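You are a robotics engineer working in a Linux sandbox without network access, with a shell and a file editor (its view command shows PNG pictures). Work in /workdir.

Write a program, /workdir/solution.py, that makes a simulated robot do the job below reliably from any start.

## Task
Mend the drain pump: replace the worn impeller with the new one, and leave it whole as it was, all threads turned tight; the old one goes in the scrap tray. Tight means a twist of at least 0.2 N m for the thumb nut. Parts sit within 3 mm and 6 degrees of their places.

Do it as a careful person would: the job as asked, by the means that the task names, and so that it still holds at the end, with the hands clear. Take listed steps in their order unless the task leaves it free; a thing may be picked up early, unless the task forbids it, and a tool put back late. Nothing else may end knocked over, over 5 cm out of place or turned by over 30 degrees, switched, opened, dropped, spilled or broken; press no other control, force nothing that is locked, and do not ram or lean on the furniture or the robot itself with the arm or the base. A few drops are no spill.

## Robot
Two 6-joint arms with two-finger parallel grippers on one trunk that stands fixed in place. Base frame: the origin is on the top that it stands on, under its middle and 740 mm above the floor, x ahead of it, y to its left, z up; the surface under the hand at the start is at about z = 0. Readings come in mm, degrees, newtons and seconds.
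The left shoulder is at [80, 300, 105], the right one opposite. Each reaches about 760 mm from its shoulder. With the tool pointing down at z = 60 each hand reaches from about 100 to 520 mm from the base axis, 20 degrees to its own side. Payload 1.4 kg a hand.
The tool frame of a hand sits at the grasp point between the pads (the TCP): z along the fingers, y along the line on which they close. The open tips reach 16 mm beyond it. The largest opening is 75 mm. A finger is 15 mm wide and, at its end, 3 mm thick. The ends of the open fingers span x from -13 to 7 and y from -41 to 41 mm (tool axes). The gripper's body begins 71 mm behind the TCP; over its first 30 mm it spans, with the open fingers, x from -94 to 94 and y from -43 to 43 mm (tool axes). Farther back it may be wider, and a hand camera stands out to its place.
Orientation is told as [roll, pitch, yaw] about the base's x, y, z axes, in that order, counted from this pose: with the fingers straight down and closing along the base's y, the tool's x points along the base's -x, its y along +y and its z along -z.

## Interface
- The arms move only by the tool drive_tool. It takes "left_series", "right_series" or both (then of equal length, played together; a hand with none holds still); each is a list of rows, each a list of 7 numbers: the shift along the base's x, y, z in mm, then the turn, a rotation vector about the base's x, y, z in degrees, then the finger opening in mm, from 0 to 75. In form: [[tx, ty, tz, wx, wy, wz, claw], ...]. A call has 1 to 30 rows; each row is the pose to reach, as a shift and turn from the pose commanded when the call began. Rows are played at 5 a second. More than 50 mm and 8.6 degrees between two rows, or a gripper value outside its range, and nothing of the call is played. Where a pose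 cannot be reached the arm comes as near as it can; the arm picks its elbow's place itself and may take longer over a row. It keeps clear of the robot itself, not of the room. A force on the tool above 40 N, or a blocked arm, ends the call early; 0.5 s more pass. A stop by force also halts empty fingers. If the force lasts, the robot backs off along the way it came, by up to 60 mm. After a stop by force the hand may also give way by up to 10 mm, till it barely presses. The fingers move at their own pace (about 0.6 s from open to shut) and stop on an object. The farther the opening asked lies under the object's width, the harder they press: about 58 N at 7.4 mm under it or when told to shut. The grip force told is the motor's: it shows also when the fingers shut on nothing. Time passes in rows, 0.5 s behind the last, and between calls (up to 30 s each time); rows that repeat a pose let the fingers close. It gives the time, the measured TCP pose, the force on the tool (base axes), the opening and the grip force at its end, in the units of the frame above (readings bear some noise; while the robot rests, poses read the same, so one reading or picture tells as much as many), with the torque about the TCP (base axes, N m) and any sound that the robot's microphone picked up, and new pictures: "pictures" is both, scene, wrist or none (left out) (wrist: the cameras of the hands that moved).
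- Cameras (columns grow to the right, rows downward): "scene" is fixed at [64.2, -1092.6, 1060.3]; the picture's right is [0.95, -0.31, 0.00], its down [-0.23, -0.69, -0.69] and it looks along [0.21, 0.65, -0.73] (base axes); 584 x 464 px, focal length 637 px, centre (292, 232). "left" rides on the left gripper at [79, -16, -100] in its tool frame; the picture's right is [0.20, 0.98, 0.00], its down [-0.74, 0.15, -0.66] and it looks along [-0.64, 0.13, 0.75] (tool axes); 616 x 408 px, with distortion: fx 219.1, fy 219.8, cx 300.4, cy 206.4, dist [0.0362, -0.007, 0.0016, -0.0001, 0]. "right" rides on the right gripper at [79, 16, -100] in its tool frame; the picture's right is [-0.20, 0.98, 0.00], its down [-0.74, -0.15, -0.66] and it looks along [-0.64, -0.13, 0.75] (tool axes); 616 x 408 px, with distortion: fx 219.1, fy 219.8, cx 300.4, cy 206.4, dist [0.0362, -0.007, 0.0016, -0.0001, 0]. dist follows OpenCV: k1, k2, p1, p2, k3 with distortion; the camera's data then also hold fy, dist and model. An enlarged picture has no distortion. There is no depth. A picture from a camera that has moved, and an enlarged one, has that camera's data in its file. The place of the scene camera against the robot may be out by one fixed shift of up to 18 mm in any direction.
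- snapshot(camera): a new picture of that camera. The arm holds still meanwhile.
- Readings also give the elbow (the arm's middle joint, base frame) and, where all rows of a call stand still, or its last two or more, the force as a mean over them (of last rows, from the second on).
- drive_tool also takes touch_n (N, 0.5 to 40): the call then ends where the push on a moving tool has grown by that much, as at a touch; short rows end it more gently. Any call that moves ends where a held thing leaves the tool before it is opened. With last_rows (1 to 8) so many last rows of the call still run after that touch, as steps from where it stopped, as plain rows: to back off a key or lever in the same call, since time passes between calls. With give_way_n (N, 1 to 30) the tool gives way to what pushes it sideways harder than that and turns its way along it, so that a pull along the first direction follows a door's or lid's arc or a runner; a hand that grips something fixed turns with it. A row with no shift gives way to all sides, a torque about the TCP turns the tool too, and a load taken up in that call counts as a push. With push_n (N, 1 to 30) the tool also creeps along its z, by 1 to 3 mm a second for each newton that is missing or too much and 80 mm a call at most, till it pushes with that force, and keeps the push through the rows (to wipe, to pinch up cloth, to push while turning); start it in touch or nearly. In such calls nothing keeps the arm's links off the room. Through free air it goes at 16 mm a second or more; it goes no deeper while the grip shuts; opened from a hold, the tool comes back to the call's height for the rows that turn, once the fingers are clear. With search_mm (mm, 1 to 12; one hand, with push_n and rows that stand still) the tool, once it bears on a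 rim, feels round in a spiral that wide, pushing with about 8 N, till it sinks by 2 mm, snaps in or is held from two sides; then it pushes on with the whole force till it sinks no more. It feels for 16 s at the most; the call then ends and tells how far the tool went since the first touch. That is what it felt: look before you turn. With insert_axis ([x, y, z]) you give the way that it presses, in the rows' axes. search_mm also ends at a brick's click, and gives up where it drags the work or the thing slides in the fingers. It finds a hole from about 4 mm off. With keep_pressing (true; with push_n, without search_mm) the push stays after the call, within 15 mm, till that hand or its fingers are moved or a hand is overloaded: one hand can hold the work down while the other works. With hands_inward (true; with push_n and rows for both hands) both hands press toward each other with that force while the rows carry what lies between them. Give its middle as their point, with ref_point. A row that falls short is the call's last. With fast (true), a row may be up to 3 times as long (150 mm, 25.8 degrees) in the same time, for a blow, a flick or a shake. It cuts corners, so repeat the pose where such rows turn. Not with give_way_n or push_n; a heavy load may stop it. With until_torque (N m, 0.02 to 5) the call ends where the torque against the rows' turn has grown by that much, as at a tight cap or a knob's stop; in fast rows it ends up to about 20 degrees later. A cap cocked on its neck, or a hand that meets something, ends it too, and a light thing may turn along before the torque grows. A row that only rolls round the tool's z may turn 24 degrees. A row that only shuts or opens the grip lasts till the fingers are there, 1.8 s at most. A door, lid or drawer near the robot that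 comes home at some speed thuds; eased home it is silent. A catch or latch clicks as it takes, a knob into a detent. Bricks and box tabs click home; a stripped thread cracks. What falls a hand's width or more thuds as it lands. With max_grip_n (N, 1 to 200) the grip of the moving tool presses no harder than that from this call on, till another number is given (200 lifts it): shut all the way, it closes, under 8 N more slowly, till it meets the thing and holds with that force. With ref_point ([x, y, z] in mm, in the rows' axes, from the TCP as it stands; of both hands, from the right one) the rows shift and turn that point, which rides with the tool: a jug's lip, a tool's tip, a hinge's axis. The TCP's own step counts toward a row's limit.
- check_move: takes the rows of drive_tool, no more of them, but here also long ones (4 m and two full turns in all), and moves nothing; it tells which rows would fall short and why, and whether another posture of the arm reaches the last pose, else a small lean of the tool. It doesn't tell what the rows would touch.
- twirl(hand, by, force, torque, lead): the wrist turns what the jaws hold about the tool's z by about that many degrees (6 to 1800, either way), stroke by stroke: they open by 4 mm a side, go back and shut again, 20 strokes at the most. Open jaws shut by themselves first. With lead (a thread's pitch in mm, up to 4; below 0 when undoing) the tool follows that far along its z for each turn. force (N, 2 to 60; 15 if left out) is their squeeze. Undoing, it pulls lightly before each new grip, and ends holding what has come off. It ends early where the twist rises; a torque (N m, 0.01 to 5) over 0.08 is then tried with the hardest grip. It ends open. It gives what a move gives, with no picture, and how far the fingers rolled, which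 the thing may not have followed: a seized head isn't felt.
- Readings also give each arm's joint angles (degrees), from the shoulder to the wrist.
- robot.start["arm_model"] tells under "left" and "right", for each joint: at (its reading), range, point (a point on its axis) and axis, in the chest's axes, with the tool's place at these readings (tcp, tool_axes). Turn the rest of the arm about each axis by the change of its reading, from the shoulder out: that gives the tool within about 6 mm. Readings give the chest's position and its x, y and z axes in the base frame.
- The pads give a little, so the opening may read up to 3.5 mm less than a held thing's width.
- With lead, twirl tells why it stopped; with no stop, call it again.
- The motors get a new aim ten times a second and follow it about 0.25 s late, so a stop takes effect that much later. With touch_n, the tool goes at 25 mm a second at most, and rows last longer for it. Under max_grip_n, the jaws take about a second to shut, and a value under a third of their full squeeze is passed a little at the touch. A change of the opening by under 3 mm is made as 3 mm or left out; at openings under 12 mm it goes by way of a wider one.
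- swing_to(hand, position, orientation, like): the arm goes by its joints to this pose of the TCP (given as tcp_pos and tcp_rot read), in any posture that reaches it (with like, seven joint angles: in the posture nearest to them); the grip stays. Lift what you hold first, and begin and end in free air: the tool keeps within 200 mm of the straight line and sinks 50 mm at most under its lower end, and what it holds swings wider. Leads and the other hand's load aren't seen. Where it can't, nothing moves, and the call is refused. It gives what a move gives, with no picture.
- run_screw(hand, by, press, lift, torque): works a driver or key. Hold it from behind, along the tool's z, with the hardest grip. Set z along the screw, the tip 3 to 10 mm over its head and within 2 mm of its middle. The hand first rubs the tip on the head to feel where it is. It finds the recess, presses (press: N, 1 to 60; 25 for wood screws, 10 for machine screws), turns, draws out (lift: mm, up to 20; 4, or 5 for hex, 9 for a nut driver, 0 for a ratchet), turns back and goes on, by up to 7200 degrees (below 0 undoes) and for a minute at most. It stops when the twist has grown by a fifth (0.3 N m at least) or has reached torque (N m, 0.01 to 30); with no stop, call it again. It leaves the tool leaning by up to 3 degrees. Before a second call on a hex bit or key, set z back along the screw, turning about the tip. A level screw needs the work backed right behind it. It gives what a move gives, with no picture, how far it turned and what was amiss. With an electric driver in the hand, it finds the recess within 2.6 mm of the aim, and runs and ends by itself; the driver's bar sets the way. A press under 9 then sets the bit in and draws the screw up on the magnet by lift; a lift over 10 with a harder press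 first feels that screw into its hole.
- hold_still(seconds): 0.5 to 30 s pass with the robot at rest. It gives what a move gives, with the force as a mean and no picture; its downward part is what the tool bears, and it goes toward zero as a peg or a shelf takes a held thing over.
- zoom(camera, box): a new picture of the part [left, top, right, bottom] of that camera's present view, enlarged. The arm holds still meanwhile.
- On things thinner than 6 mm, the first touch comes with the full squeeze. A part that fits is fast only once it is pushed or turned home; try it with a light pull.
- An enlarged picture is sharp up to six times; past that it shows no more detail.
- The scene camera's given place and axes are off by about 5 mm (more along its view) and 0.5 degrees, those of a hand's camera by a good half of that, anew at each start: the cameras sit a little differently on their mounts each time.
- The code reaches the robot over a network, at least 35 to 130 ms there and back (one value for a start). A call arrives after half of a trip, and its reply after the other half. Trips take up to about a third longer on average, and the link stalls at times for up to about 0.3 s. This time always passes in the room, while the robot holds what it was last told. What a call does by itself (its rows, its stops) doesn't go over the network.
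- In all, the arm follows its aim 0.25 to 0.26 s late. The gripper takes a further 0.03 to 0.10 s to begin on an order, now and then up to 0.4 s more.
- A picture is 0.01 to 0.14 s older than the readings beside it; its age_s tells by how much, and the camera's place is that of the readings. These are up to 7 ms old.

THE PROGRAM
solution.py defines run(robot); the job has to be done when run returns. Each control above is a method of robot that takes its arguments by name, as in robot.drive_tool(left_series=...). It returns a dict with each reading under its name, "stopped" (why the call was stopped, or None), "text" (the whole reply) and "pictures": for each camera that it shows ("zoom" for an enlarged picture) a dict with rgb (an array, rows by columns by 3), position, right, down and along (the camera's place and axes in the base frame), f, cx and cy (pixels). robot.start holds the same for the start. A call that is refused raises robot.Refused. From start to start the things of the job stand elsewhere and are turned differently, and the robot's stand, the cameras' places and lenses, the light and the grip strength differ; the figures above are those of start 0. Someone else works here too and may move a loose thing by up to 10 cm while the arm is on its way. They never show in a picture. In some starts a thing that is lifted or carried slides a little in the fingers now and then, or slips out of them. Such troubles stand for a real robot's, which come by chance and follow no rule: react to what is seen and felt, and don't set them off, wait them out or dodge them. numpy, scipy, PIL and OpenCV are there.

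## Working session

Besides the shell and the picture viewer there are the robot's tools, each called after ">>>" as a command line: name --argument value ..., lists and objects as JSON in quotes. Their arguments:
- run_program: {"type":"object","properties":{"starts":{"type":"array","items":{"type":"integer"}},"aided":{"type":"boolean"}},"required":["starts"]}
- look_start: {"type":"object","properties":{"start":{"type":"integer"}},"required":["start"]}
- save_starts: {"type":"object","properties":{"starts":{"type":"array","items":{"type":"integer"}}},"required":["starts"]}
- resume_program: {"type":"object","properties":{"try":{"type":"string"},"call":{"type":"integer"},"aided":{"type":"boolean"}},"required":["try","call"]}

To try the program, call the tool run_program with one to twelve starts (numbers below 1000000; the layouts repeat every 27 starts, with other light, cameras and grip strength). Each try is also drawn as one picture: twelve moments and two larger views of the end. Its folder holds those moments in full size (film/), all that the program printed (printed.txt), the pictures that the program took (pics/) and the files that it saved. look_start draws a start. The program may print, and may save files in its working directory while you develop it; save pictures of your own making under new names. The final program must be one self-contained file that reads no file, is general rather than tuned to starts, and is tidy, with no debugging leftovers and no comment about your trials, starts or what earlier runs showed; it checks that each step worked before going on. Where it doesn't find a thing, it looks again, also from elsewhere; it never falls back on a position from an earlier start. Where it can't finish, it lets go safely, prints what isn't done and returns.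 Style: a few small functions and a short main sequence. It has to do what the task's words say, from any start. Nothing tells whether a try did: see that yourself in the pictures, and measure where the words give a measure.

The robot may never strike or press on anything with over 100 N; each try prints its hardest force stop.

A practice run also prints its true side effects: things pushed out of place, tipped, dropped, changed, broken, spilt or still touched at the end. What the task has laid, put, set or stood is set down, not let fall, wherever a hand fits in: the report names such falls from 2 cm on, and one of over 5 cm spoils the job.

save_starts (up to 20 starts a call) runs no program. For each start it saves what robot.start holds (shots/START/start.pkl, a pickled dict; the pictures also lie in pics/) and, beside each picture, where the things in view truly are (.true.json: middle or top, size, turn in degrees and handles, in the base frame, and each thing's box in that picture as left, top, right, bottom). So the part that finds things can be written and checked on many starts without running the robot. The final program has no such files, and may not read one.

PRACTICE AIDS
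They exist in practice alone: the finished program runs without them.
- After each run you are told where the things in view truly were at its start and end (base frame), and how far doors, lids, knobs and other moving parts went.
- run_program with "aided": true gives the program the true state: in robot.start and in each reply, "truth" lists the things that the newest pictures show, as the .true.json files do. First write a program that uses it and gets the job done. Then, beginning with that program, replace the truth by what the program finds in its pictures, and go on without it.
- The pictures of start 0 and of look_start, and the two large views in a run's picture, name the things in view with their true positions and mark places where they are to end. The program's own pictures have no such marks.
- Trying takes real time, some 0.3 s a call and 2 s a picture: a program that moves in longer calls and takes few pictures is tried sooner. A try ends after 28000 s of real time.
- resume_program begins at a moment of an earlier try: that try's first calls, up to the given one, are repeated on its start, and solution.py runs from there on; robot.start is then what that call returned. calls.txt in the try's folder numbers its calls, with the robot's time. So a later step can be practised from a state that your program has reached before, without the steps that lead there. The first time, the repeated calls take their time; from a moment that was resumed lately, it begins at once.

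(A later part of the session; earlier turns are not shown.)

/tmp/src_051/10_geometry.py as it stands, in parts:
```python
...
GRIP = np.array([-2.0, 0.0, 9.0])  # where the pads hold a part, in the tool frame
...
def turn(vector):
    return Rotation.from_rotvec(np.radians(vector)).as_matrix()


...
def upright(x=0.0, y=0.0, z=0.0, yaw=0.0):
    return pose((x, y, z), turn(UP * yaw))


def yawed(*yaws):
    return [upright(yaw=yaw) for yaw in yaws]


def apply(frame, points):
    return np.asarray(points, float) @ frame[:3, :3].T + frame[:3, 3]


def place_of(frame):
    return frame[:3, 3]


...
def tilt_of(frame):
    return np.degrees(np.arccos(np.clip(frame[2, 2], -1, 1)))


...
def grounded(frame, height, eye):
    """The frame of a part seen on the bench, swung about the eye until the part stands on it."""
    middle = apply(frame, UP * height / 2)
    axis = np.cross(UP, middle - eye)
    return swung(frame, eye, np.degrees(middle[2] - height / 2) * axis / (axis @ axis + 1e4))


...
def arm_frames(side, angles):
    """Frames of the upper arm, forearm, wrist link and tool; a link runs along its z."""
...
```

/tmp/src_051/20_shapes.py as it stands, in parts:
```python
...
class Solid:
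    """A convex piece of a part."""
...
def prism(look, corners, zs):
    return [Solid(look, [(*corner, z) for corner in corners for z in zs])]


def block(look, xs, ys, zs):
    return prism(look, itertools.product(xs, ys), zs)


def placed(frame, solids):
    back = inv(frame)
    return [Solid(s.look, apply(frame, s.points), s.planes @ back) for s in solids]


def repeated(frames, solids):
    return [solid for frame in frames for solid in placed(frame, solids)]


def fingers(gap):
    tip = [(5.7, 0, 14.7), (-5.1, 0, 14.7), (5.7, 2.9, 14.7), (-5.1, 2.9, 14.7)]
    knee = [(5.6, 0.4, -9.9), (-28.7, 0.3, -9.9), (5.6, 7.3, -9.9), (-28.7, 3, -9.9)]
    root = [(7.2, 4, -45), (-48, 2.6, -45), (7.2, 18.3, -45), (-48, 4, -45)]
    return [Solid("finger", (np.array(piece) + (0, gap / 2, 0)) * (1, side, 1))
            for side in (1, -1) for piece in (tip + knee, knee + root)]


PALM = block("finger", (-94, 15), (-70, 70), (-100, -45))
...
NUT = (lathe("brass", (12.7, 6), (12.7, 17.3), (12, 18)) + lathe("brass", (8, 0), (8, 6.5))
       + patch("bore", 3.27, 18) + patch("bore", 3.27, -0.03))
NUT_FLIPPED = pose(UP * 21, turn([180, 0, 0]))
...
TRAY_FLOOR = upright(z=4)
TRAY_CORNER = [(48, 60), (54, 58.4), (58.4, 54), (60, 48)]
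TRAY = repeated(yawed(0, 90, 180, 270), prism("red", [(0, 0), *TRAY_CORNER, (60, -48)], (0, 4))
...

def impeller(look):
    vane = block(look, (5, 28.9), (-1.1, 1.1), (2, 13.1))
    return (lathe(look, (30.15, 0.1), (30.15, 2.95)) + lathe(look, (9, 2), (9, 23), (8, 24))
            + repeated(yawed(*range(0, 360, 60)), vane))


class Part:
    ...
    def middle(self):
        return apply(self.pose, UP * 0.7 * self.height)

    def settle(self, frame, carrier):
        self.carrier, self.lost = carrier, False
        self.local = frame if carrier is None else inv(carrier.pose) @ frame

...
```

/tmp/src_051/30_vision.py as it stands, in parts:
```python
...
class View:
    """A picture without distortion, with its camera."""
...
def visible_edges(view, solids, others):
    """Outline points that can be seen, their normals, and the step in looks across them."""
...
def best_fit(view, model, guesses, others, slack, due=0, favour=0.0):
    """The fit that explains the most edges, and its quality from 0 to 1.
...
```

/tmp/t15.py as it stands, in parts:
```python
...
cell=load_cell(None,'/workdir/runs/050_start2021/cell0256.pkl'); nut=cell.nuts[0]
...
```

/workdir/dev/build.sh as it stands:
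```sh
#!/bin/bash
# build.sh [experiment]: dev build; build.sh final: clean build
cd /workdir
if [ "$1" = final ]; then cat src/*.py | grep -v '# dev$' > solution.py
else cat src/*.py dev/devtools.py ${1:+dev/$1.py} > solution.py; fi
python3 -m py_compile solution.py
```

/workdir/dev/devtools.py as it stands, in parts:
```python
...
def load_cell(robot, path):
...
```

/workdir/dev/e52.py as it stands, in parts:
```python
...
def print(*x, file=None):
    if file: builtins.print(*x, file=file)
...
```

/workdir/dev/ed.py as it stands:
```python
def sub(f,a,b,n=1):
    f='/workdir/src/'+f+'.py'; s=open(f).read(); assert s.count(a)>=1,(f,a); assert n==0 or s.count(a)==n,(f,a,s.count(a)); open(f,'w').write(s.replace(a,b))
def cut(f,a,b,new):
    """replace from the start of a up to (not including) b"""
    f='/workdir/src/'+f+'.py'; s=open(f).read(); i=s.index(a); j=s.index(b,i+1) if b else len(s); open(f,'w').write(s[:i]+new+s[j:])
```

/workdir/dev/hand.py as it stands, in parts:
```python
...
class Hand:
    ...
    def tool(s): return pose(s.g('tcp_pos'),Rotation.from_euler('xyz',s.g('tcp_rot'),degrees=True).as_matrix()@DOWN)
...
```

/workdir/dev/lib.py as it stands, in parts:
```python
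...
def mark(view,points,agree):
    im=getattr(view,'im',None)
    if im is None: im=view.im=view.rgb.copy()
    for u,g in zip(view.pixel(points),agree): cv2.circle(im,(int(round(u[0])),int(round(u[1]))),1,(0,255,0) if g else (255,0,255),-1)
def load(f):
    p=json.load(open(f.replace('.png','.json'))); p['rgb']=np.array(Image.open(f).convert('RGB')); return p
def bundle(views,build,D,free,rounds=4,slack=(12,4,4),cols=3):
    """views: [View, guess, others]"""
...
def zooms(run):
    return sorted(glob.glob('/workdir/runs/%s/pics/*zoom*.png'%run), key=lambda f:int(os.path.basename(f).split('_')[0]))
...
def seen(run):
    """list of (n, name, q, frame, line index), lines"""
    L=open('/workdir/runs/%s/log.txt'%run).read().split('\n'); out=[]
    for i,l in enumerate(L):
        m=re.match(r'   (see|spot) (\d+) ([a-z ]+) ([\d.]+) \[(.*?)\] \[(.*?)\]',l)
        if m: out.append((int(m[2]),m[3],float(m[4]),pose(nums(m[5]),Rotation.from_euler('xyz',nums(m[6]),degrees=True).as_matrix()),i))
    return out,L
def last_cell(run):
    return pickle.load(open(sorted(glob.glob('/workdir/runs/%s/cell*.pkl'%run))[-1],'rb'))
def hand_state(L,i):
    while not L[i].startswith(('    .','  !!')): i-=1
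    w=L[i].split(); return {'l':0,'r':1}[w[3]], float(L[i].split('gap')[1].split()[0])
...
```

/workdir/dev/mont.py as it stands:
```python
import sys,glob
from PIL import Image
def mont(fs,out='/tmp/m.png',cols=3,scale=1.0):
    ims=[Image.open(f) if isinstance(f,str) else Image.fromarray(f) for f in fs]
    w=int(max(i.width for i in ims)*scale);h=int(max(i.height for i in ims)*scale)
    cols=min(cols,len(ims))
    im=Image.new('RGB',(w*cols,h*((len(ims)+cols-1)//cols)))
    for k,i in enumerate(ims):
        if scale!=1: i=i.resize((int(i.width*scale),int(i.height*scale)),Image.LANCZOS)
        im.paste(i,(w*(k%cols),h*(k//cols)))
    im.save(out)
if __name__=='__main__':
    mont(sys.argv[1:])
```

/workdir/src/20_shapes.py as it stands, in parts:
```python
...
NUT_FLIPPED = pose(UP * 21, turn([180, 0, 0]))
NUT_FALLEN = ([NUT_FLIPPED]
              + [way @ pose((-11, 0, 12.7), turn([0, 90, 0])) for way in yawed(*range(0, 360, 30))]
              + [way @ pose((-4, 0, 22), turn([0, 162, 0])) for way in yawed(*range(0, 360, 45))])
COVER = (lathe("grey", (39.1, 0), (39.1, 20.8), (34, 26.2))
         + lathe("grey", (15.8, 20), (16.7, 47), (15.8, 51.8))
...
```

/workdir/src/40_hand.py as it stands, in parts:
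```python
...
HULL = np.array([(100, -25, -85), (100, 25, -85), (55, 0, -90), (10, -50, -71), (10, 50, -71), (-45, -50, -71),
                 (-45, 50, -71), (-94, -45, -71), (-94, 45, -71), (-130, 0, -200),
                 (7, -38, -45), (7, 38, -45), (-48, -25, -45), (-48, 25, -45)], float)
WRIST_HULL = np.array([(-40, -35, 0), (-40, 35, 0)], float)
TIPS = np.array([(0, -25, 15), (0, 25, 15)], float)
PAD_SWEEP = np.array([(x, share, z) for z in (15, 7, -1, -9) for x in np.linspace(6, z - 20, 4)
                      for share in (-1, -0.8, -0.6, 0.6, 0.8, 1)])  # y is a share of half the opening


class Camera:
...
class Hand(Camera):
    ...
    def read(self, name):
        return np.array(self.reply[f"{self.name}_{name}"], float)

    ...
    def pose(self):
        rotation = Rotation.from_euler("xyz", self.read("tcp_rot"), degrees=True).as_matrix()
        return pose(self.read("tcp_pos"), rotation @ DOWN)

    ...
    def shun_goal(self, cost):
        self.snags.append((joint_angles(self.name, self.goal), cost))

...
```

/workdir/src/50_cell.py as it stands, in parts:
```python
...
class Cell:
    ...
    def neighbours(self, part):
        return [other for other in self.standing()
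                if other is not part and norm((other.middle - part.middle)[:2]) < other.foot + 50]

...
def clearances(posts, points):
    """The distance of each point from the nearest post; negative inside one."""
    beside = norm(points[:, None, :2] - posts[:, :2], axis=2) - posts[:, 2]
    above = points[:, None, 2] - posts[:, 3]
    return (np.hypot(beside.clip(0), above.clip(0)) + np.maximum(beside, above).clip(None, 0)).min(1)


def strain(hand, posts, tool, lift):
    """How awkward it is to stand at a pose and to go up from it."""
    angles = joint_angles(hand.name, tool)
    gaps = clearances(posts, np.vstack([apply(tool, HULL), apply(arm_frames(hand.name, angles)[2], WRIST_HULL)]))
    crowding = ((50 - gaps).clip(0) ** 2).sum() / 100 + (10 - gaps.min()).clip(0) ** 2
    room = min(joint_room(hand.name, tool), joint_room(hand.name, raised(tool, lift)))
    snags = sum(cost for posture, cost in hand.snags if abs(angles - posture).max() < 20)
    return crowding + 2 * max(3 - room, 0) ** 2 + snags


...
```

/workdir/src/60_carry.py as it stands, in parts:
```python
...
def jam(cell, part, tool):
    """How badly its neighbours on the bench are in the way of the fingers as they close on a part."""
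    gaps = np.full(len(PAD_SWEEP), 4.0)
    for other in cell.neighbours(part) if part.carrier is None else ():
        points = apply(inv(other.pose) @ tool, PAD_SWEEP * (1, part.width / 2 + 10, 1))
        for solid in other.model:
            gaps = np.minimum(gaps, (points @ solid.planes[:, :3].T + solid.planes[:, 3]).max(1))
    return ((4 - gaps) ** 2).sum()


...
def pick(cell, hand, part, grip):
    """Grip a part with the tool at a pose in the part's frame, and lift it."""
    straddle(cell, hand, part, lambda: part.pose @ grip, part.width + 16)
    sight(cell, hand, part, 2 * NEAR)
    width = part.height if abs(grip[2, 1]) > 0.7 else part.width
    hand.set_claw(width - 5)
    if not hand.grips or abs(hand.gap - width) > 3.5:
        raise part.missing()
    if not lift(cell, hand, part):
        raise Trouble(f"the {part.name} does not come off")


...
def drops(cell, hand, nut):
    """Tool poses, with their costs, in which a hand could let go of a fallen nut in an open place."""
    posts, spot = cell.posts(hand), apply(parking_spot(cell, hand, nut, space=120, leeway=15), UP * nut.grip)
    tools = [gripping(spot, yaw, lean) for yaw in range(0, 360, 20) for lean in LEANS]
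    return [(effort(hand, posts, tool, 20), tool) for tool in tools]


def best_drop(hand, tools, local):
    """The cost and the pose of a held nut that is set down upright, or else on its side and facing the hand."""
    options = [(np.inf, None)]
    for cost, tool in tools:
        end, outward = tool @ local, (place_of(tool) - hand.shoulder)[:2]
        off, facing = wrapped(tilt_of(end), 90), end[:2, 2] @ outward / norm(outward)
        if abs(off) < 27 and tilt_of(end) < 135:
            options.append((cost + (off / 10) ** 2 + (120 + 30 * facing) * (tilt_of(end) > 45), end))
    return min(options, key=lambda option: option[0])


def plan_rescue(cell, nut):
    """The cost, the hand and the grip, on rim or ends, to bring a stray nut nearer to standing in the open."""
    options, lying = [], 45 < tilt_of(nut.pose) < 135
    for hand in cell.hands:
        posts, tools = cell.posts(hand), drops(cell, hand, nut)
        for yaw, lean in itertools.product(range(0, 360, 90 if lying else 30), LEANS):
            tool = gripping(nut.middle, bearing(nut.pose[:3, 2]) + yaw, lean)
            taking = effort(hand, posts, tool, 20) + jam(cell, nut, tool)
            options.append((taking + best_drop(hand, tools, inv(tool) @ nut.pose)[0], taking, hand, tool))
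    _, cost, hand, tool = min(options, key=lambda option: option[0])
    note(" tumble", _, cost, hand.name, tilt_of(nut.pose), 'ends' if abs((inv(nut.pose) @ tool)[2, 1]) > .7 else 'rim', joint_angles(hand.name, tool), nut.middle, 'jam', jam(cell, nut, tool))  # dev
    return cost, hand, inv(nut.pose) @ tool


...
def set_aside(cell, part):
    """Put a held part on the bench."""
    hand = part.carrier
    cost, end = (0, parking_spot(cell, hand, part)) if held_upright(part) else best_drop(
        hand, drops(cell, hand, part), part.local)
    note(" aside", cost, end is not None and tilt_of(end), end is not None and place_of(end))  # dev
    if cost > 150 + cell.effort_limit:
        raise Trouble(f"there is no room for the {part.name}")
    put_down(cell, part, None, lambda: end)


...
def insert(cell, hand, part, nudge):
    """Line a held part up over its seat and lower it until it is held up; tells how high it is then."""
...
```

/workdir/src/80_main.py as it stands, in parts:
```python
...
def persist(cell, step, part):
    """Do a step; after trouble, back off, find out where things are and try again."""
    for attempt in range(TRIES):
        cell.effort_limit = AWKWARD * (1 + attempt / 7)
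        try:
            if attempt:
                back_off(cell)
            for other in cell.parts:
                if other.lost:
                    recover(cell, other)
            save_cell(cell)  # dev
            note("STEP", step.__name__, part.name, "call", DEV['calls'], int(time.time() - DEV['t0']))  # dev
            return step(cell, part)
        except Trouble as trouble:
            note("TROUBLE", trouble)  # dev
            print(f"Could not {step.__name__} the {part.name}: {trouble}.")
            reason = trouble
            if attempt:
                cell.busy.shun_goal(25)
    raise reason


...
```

View /tmp/m.png

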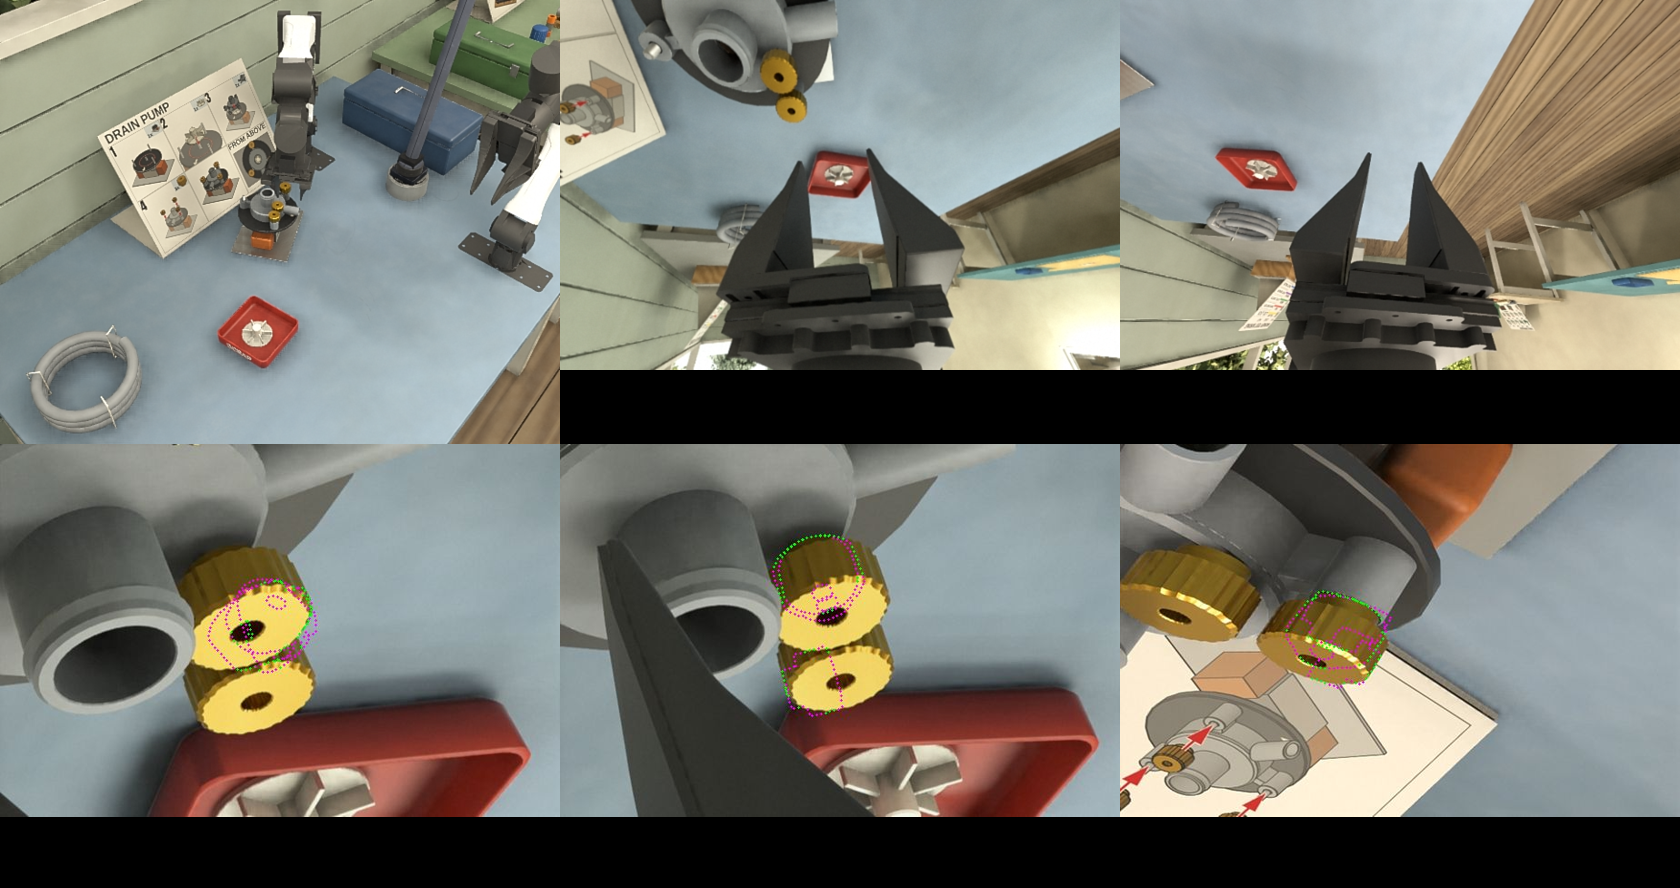

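```bash
cd /workdir && cp -r src /tmp/src_053 && cat dev/ed.py && python3 - <<'E'
import sys; sys.path.insert(0,'dev')
from ed import *
sub('20_shapes','''NUT_FALLEN = ([NUT_FLIPPED]
              + [way @ pose((-11, 0, 12.7), turn([0, 90, 0])) for way in yawed(*range(0, 360, 30))]
              + [way @ pose((-4, 0, 22), turn([0, 162, 0])) for way in yawed(*range(0, 360, 45))])
''','''NUT_FALLEN = [NUT_FLIPPED] + [way @ pose((x, 0, z), turn([0, tilt, 0])) for way in yawed(*range(0, 360, 30))
                              for x, z, tilt in ((-9, 6, 47), (-11, 12.7, 90), (-4, 22, 162))]
''')
sub('60_carry','lying = [], 45 < tilt_of(nut.pose) < 135','lying = [], 30 < tilt_of(nut.pose) < 150')
sub('60_carry','if not hand.grips or abs(hand.gap - width) > 3.5:','if not hand.grips or not width - 3.5 < hand.gap < width + 1:')
sub('60_carry','''    """The cost and the pose of a held nut that is set down upright, or else on its side and facing the hand."""''','''    """The cost and the pose in which to set a held nut down: best upright, next on its side and facing the hand."""''')
sub('60_carry','''        if abs(off) < 27 and tilt_of(end) < 135:
            options.append((cost + (off / 10) ** 2 + (120 + 30 * facing) * (tilt_of(end) > 45), end))
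''','''        if abs(off) < 27:
            options.append((cost + (off / 10) ** 2 + (0, 120 + 30 * facing, 270)[round(tilt_of(end) / 90)], end))
''')
sub('60_carry','if cost > 150 + cell.effort_limit:','if cost > 270 + cell.effort_limit:')
sub('60_carry','''"""How badly its neighbours on the bench are in the way of the fingers as they close on a part."""
    gaps = np.full(len(PAD_SWEEP), 4.0)
    for other in cell.neighbours(part) if part.carrier is None else ():
        points = apply(inv(other.pose) @ tool, PAD_SWEEP * (1, part.width / 2 + 10, 1))
''','''"""How badly a part's neighbours on the bench are in the way of the closing fingers and of the camera."""
    needed = np.vstack([PAD_SWEEP, SIGHT_LINE]) * (1, part.width / 2 + 10, 1)
    gaps = np.full(len(needed), 4.0)
    for other in cell.neighbours(part) if part.carrier is None else ():
        points = apply(inv(other.pose) @ tool, needed)
''')
sub('40_hand','''                      for share in (-1, -0.8, -0.6, 0.6, 0.8, 1)])  # y is a share of half the opening
''','''                      for share in (-1, -0.8, -0.6, 0.6, 0.8, 1)])  # y is a share of half the opening
SIGHT_LINE = np.array([GRIP + (0.6 * far, share, -0.8 * far) for far in range(18, 55, 4) for share in (-0.3, 0.3)])
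''')
sub('40_hand','''WRIST_HULL = np.array([(-40, -35, 0), (-40, 35, 0)], float)
''','''FOREARM_HULL = np.array([(0, y, z) for y in (-30, 30) for z in (120, 190)], float)
WRIST_HULL = np.array([(-40, -35, 0), (-40, 35, 0)], float)
''')
sub('50_cell','''    gaps = clearances(posts, np.vstack([apply(tool, HULL), apply(arm_frames(hand.name, angles)[2], WRIST_HULL)]))
''','''    _, fore, link, _ = arm_frames(hand.name, angles)
    gaps = clearances(posts, np.vstack([apply(fore, FOREARM_HULL), apply(link, WRIST_HULL), apply(tool, HULL)]))
''')
E
cat /tmp/t15.py | head -40
```

```text
def sub(f,a,b,n=1):
    f='/workdir/src/'+f+'.py'; s=open(f).read(); assert s.count(a)>=1,(f,a); assert n==0 or s.count(a)==n,(f,a,s.count(a)); open(f,'w').write(s.replace(a,b))
def cut(f,a,b,new):
    """replace from the start of a up to (not including) b"""
    f='/workdir/src/'+f+'.py'; s=open(f).read(); i=s.index(a); j=s.index(b,i+1) if b else len(s); open(f,'w').write(s[:i]+new+s[j:])
exec(open('/workdir/dev/lib.py').read())
cell=load_cell(None,'/workdir/runs/050_start2021/cell0256.pkl'); nut=cell.nuts[0]
import time
lie=lambda x,y,yaw,z=0: upright(x,y,z,yaw)@NUT_FALLEN[1]
T=cell.tray.pose
for name,f in [('radial',lie(470,-60,30)),('near pump',lie(270,-180,29)),('tray wall',T@lie(43,0,90,4)),('tray wall2',T@lie(0,43,0,4)),('tray flipped',T@upright(40,40,4)@NUT_FLIPPED),('tray upright',T@upright(42,0,4)),('far left',upright(300,450)),('flip',upright(250,-300)@NUT_FLIPPED)]:
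    nut.settle(f,None); t=time.time(); print('==',name)
    plan_grip(cell,nut,cell.pump.pose@nut.seat); c,h,g=plan_rescue(cell,nut)
    c2,end=best_drop(h,drops(cell,h,nut),inv(g)); print('   drop',round(c2),place_of(end),round(tilt_of(end)),'grip yaw rel tray',round(bearing((inv(T)@nut.pose@g)[:3,1])),round(time.time()-t,1))
```

```bash
cd /workdir && cat > /tmp/t16.py <<'E'
exec(open('/workdir/dev/lib.py').read())
import time
for run,call in [('053_start5',181),('053_start5',237),('053_start14',132),('053_start14',143),('053_start14',550)]:
    cell=load_cell(None,'/workdir/runs/%s/cell%04d.pkl'%(run,call)); nut=[n for n in cell.nuts if n.carrier is None and n.known and n.middle[0]<700][0]
    t=time.time(); print('==',run,call)
    c,h,g=plan_rescue(cell,nut); T=cell.tray.pose
    c2,end=best_drop(h,drops(cell,h,nut),inv(g)); tool=inv(T)@nut.pose@g
    print('   drop',round(c2),place_of(end),round(tilt_of(end)),'nut in tray',apply(inv(T),nut.middle),'tool x',tool[:3,0].round(2)*10,'z',tool[:3,2].round(2)*10,round(time.time()-t,1))
v=View(load(zooms('053_start5')[219]))
cell=load_cell(None,'/workdir/runs/053_start5/cell0930.pkl'); v=View(load(zooms('053_start5')[219]),cell.hands[1].correction)
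t=time.time(); f,q=best_fit(v,NUT,[upright(567,-392)@a for a in cell.nuts[0].attitudes],[],(12,12,5,8),0); print(q,tilt_of(f),place_of(f),time.time()-t)
nut=cell.nuts[2]; nut.settle(pose((-60,0,0))@grounded(f,18,place_of(v.camera)),None); nut.settle(pose((-200,0,0))@nut.pose,None); plan_rescue(cell,nut)
E
python3 /tmp/t16.py 2>&1 | cut -c1-200
```

```text
== 053_start5 181
 tumble 168.64 33.56 left 175.54 rim [-47.2  35.4  84.7  37.6  61.   49.8] [345.6 -92.5  14.4] jam 16.23
   drop 135 [223.5  24.7  16.1] 104 nut in tray [-15.   53.6  18.8] tool x [ 7.6  1.1 -6.4] z [-6.3 -1.2 -7.7] 1.1
== 053_start5 237
 tumble 149.95 49.07 left 175.63 rim [-45.2  34.1  88.9  32.8  54.6  52.2] [345.2 -92.5  14.8] jam 12.95
   drop 101 [238.4  27.4  18.6] 116 nut in tray [-15.5  54.4  16.7] tool x [ 7.1  0.4 -7. ] z [-7.  -1.2 -7.1] 1.1
== 053_start14 132
 tumble 431.81 161.24 left 175.97 rim [-60.7  44.2  66.8  69.   90.   68.3] [308.9 -63.5  13. ] jam 149.53
   drop 271 [284.7  94.2  25.6] 176 nut in tray [41.5 28.4 11.8] tool x [ 9.8 -2.   0.2] z [  0.2  -0.2 -10. ] 1.1
== 053_start14 143
 tumble 460.77 190.19 left 176.05 rim [-60.6  44.9  65.7  69.4  90.   67.2] [309.9 -64.8  12.8] jam 178.51
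   drop 271 [289.7  94.2  25.6] 176 nut in tray [41.4 28.2 11.5] tool x [ 9.8 -1.7  0.1] z [  0.1  -0.1 -10. ] 1.1
== 053_start14 550
 tumble 180.59 170.98 right 81.26 rim [ 22.8  34.4  98.   43.2  54.2 -97.4] [ 491.3 -266.2   11. ] jam 0.0
   drop 10 [ 258.4 -533.7    0.5] 9 nut in tray [ -48.1 -221.    12.1] tool x [-4.5 -6.7  5.9] z [-3.1 -5.  -8.1] 0.8
0.6571428571428571 45.77812505117888 [ 576.3 -395.    -8.3] 0.8040933609008789
 tumble 15.63 15.32 right 48.45 rim [-20.4 -17.2 149.8  11.4  90.6  -0.9] [ 318.6 -394.7    9.1] jam 0.0
```

```bash
cd /workdir && cat > /tmp/t17.py <<'E'
exec(open('/workdir/dev/lib.py').read())
views=[]
for run,ns in [('053_start5',(58,73,97,23)),('053_start14',(45,57)),('053_start7',None),('053_start10',None)]:
    S,L=seen(run); Z=zooms(run); data=last_cell(run); k=0
    for n,name,q,frame,i in S:
        if name=='scrap tray' and L[i].startswith('   see') and (n in ns if ns else (q>0.6 and k<1)):
            k+=1; h,gap=hand_state(L,i); c=data['cams'][h]; v=View(load(Z[n-1]),c['correction'])
            others=placed(v.camera@inv(c['mount']@c['correction']),fingers(gap)+PALM)
            views.append([v,frame,others])
def outline(half,r):
    return [(half-r+r*np.sin(a),half-r+r*np.cos(a)) for a in np.radians([0,30,60,90])]
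def build(D):
    pts=[]
    for half,z in ((D['b'],0),(D['m'],D['z']),(D['t'],D['h'])):
        for w in yawed(0,90,180,270): pts+=list(apply(w,[(x,y,z) for x,y in outline(half,D['r']-(D['t']-half))]))
    return [Solid('red',pts)]
_fit=fit
def fit(v,m,g,o,s):
    T,a=_fit(v,m,g,o,(s[0],s[0],s[1],s[2])); mark(v,visible_edges(v,placed(T,m),list(o))[0],np.ones(9999,bool)); return T,a.mean()
D=dict(b=55,m=60,z=5,t=60,h=28,r=12)
bundle(views,build,D,['b','m','z','h','r'],rounds=4,slack=(8,4,4),cols=4)
E
python3 /tmp/t17.py 2>&1 | tail -14
```

```text
[ 285.4 -133.4   -6.9] [ 4.3  0.2 70.1] 0.74
[ 223.6 -100.6    5.2] [-1.2  1.5 59.4] 0.76
{'b': 55.0, 'm': 59.85, 'z': 5.42, 'h': 27.58, 'r': 11.32}
{'b': 55.0, 'm': 59.43, 'z': 5.22, 'h': 27.78, 'r': 11.28}
{'b': 55.0, 'm': 59.24, 'z': 5.11, 'h': 27.89, 'r': 11.32}
[391.9 -96.3  -0.1] [ 0.9 -0.2 67.8] 0.92
[397.7 -97.4  -3.1] [ 1.8 -3.  68.5] 0.74
[397.1 -97.3  -2.3] [ 3.3 -1.6 68.4] 0.72
[400.9 -99.2   1.8] [-0.6 -1.3 67.5] 0.97
[ 313.4 -113.     2.3] [-0.4  0.9 62.5] 1.0
[ 301.3 -138.5   16.7] [-4.1  3.1 56.6] 0.97
[ 284.6 -133.2   -6.4] [ 4.2  0.5 70.1] 0.76
[ 223.6 -100.7    5.3] [-1.3  1.6 59.4] 0.75
{'b': 55.0, 'm': 59.19, 'z': 5.09, 'h': 27.91, 'r': 11.34}
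```

View /tmp/m.png

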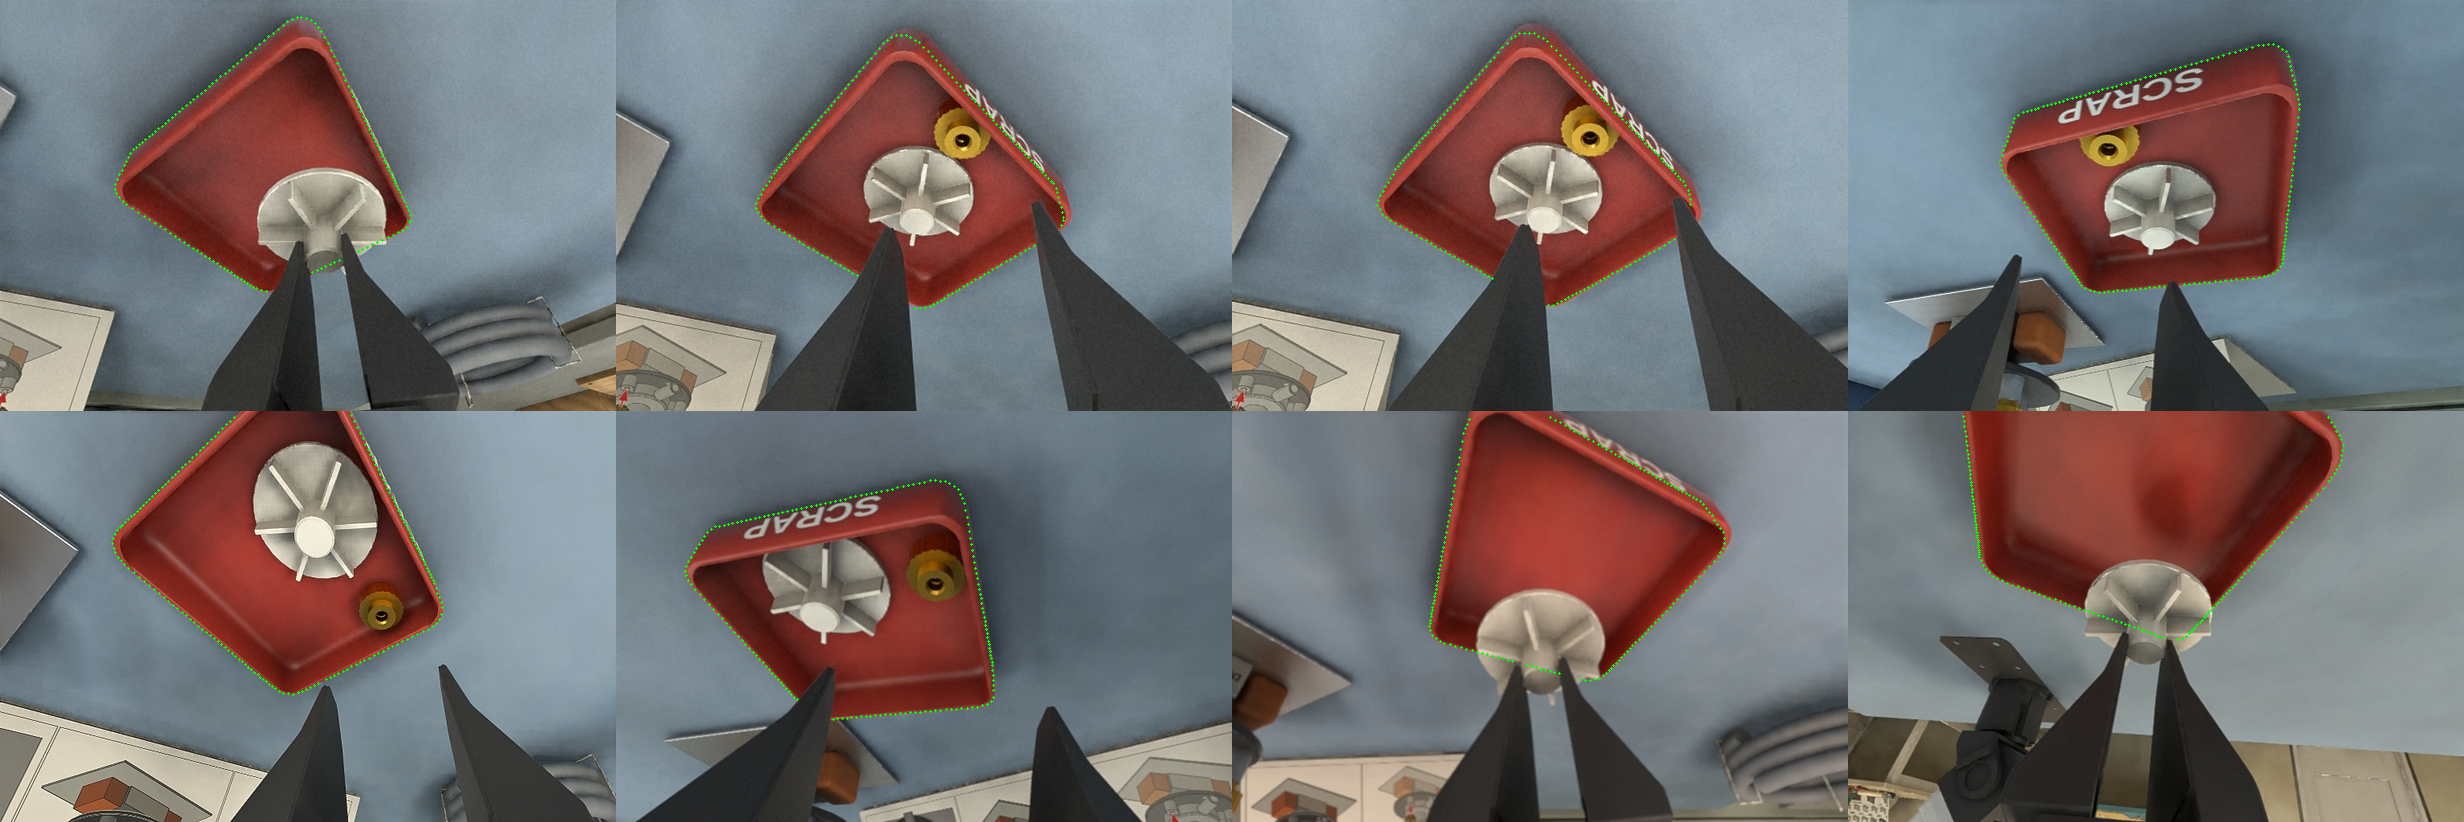

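```bash
cd /workdir && python3 - <<'E'
import sys; sys.path.insert(0,'dev')
from ed import *
cut('20_shapes','TRAY_CORNER = ','\n\ndef impeller','''TRAY_CORNER = [(48, 59.5), (53.8, 58), (58, 53.8), (59.5, 48)]
TRAY_QUARTER = [(0, 0), *TRAY_CORNER, (59.5, -48)]
TRAY = repeated(yawed(0, 90, 180, 270),
                [Solid("red", [(k * x, k * y, z) for x, y in TRAY_QUARTER for k, z in ((0.93, 0), (1, 4))])]
                + block("red", (56, 59.5), (-49, 49), (4, 28)) + prism("red", TRAY_CORNER, (4, 28)))
''')
sub('40_hand','range(18, 55, 4)','range(18, 110, 4)')
E
python3 /tmp/t16.py 2>&1 | cut -c1-200; cat > /tmp/t18.py <<'E'
exec(open('/workdir/dev/lib.py').read())
import importlib
old={}; exec(open('/tmp/src_053/10_geometry.py').read()+open('/tmp/src_053/20_shapes.py').read(),old)
out=[]
for run in sorted(glob.glob('/workdir/runs/05[03]_start*'))[:22]:
    run=os.path.basename(run)
    try: S,L=seen(run); Z=zooms(run); data=last_cell(run)
    except Exception: continue
    for n,name,q,frame,i in S[:40]:
        if name=='scrap tray' and q>0.4:
            v=View(load(Z[n-1])); v2=v
            try:
                h,gap=hand_state(L,i); c=data['cams'][h]
                if v.size[0]!=584 : v=View(load(Z[n-1]),c['correction'])
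            except Exception: pass
            r=[best_fit(v,m,[frame],[],(8,8,4,4))[1] for m in (old['TRAY'],TRAY)]; out.append(r)
out=np.array(out); print(len(out),out.mean(0)*100,np.percentile(out,10,axis=0)*100)
E
python3 /tmp/t18.py
```

```text
== 053_start5 181
 tumble 167.94 32.86 left 175.54 rim [-47.2  35.4  84.7  37.6  61.   49.8] [345.6 -92.5  14.4] jam 15.6
   drop 135 [223.5  24.7  16.1] 104 nut in tray [-15.   53.6  18.8] tool x [ 7.6  1.1 -6.4] z [-6.3 -1.2 -7.7] 1.1
== 053_start5 237
 tumble 164.53 29.45 left 175.63 rim [-47.1  36.1  83.2  39.7  60.   52.5] [345.2 -92.5  14.8] jam 12.07
   drop 135 [223.5  24.7  16.1] 104 nut in tray [-15.5  54.4  16.7] tool x [ 7.8  0.6 -6.3] z [-6.2 -1.2 -7.8] 1.1
== 053_start14 132
 tumble 431.81 161.24 left 175.97 rim [-60.7  44.2  66.8  69.   90.   68.3] [308.9 -63.5  13. ] jam 149.53
   drop 271 [284.7  94.2  25.6] 176 nut in tray [41.5 28.4 11.8] tool x [ 9.8 -2.   0.2] z [  0.2  -0.2 -10. ] 1.2
== 053_start14 143
 tumble 460.77 190.19 left 176.05 rim [-60.6  44.9  65.7  69.4  90.   67.2] [309.9 -64.8  12.8] jam 178.51
   drop 271 [289.7  94.2  25.6] 176 nut in tray [41.4 28.2 11.5] tool x [ 9.8 -1.7  0.1] z [  0.1  -0.1 -10. ] 1.2
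== 053_start14 550
 tumble 180.31 170.7 right 81.26 rim [ 22.8  34.4  98.   43.2  54.2 -97.4] [ 491.3 -266.2   11. ] jam 0.0
   drop 10 [ 258.4 -533.7    0.5] 9 nut in tray [ -48.1 -221.    12.1] tool x [-4.5 -6.7  5.9] z [-3.1 -5.  -8.1] 0.8
0.6571428571428571 45.77812505117888 [ 576.3 -395.    -8.3] 0.8471524715423584
 tumble 15.63 15.32 right 48.45 rim [-20.4 -17.2 149.8  11.4  90.6  -0.9] [ 318.6 -394.7    9.1] jam 0.0
17 [76.7 79.4] [66.6 68.3]
```

```bash
cd /workdir && python3 - <<'E'
import sys; sys.path.insert(0,'dev')
from ed import *
sub('40_hand','GRIP + (0.6 * far, share, -0.8 * far)','GRIP + (0.66 * far, share, -0.75 * far)')
sub('80_main','''            if attempt:
                cell.busy.shun_goal(25)
''','''            cell.busy.shun_goal(25 * attempt)
''')
E
python3 /tmp/t16.py 2>&1 | cut -c1-200 | head -6; awk 'length>120' src/*.py | grep -v '# dev$'; dev/build.sh
```

```text
== 053_start5 181
 tumble 178.52 44.68 left 175.54 rim [-45.8  50.2  58.   69.7  54.1  86.4] [345.6 -92.5  14.4] jam 17.03
   drop 134 [223.9  24.4  16. ] 104 nut in tray [-15.   53.6  18.8] tool x [ 7.2 -3.  -6.3] z [-6.   1.9 -7.8] 1.1
== 053_start5 237
 tumble 181.24 15.5 right 175.63 rim [ 43.9  44.1  72.2  79.3  80.9 -29.6] [345.2 -92.5  14.8] jam 0.24
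   drop 166 [ 291.1 -475.4   18.6] 116 nut in tray [-15.5  54.4  16.7] tool x [-9.3 -0.9  3.6] z [-3.5 -0.9 -9.3] 1.1
```

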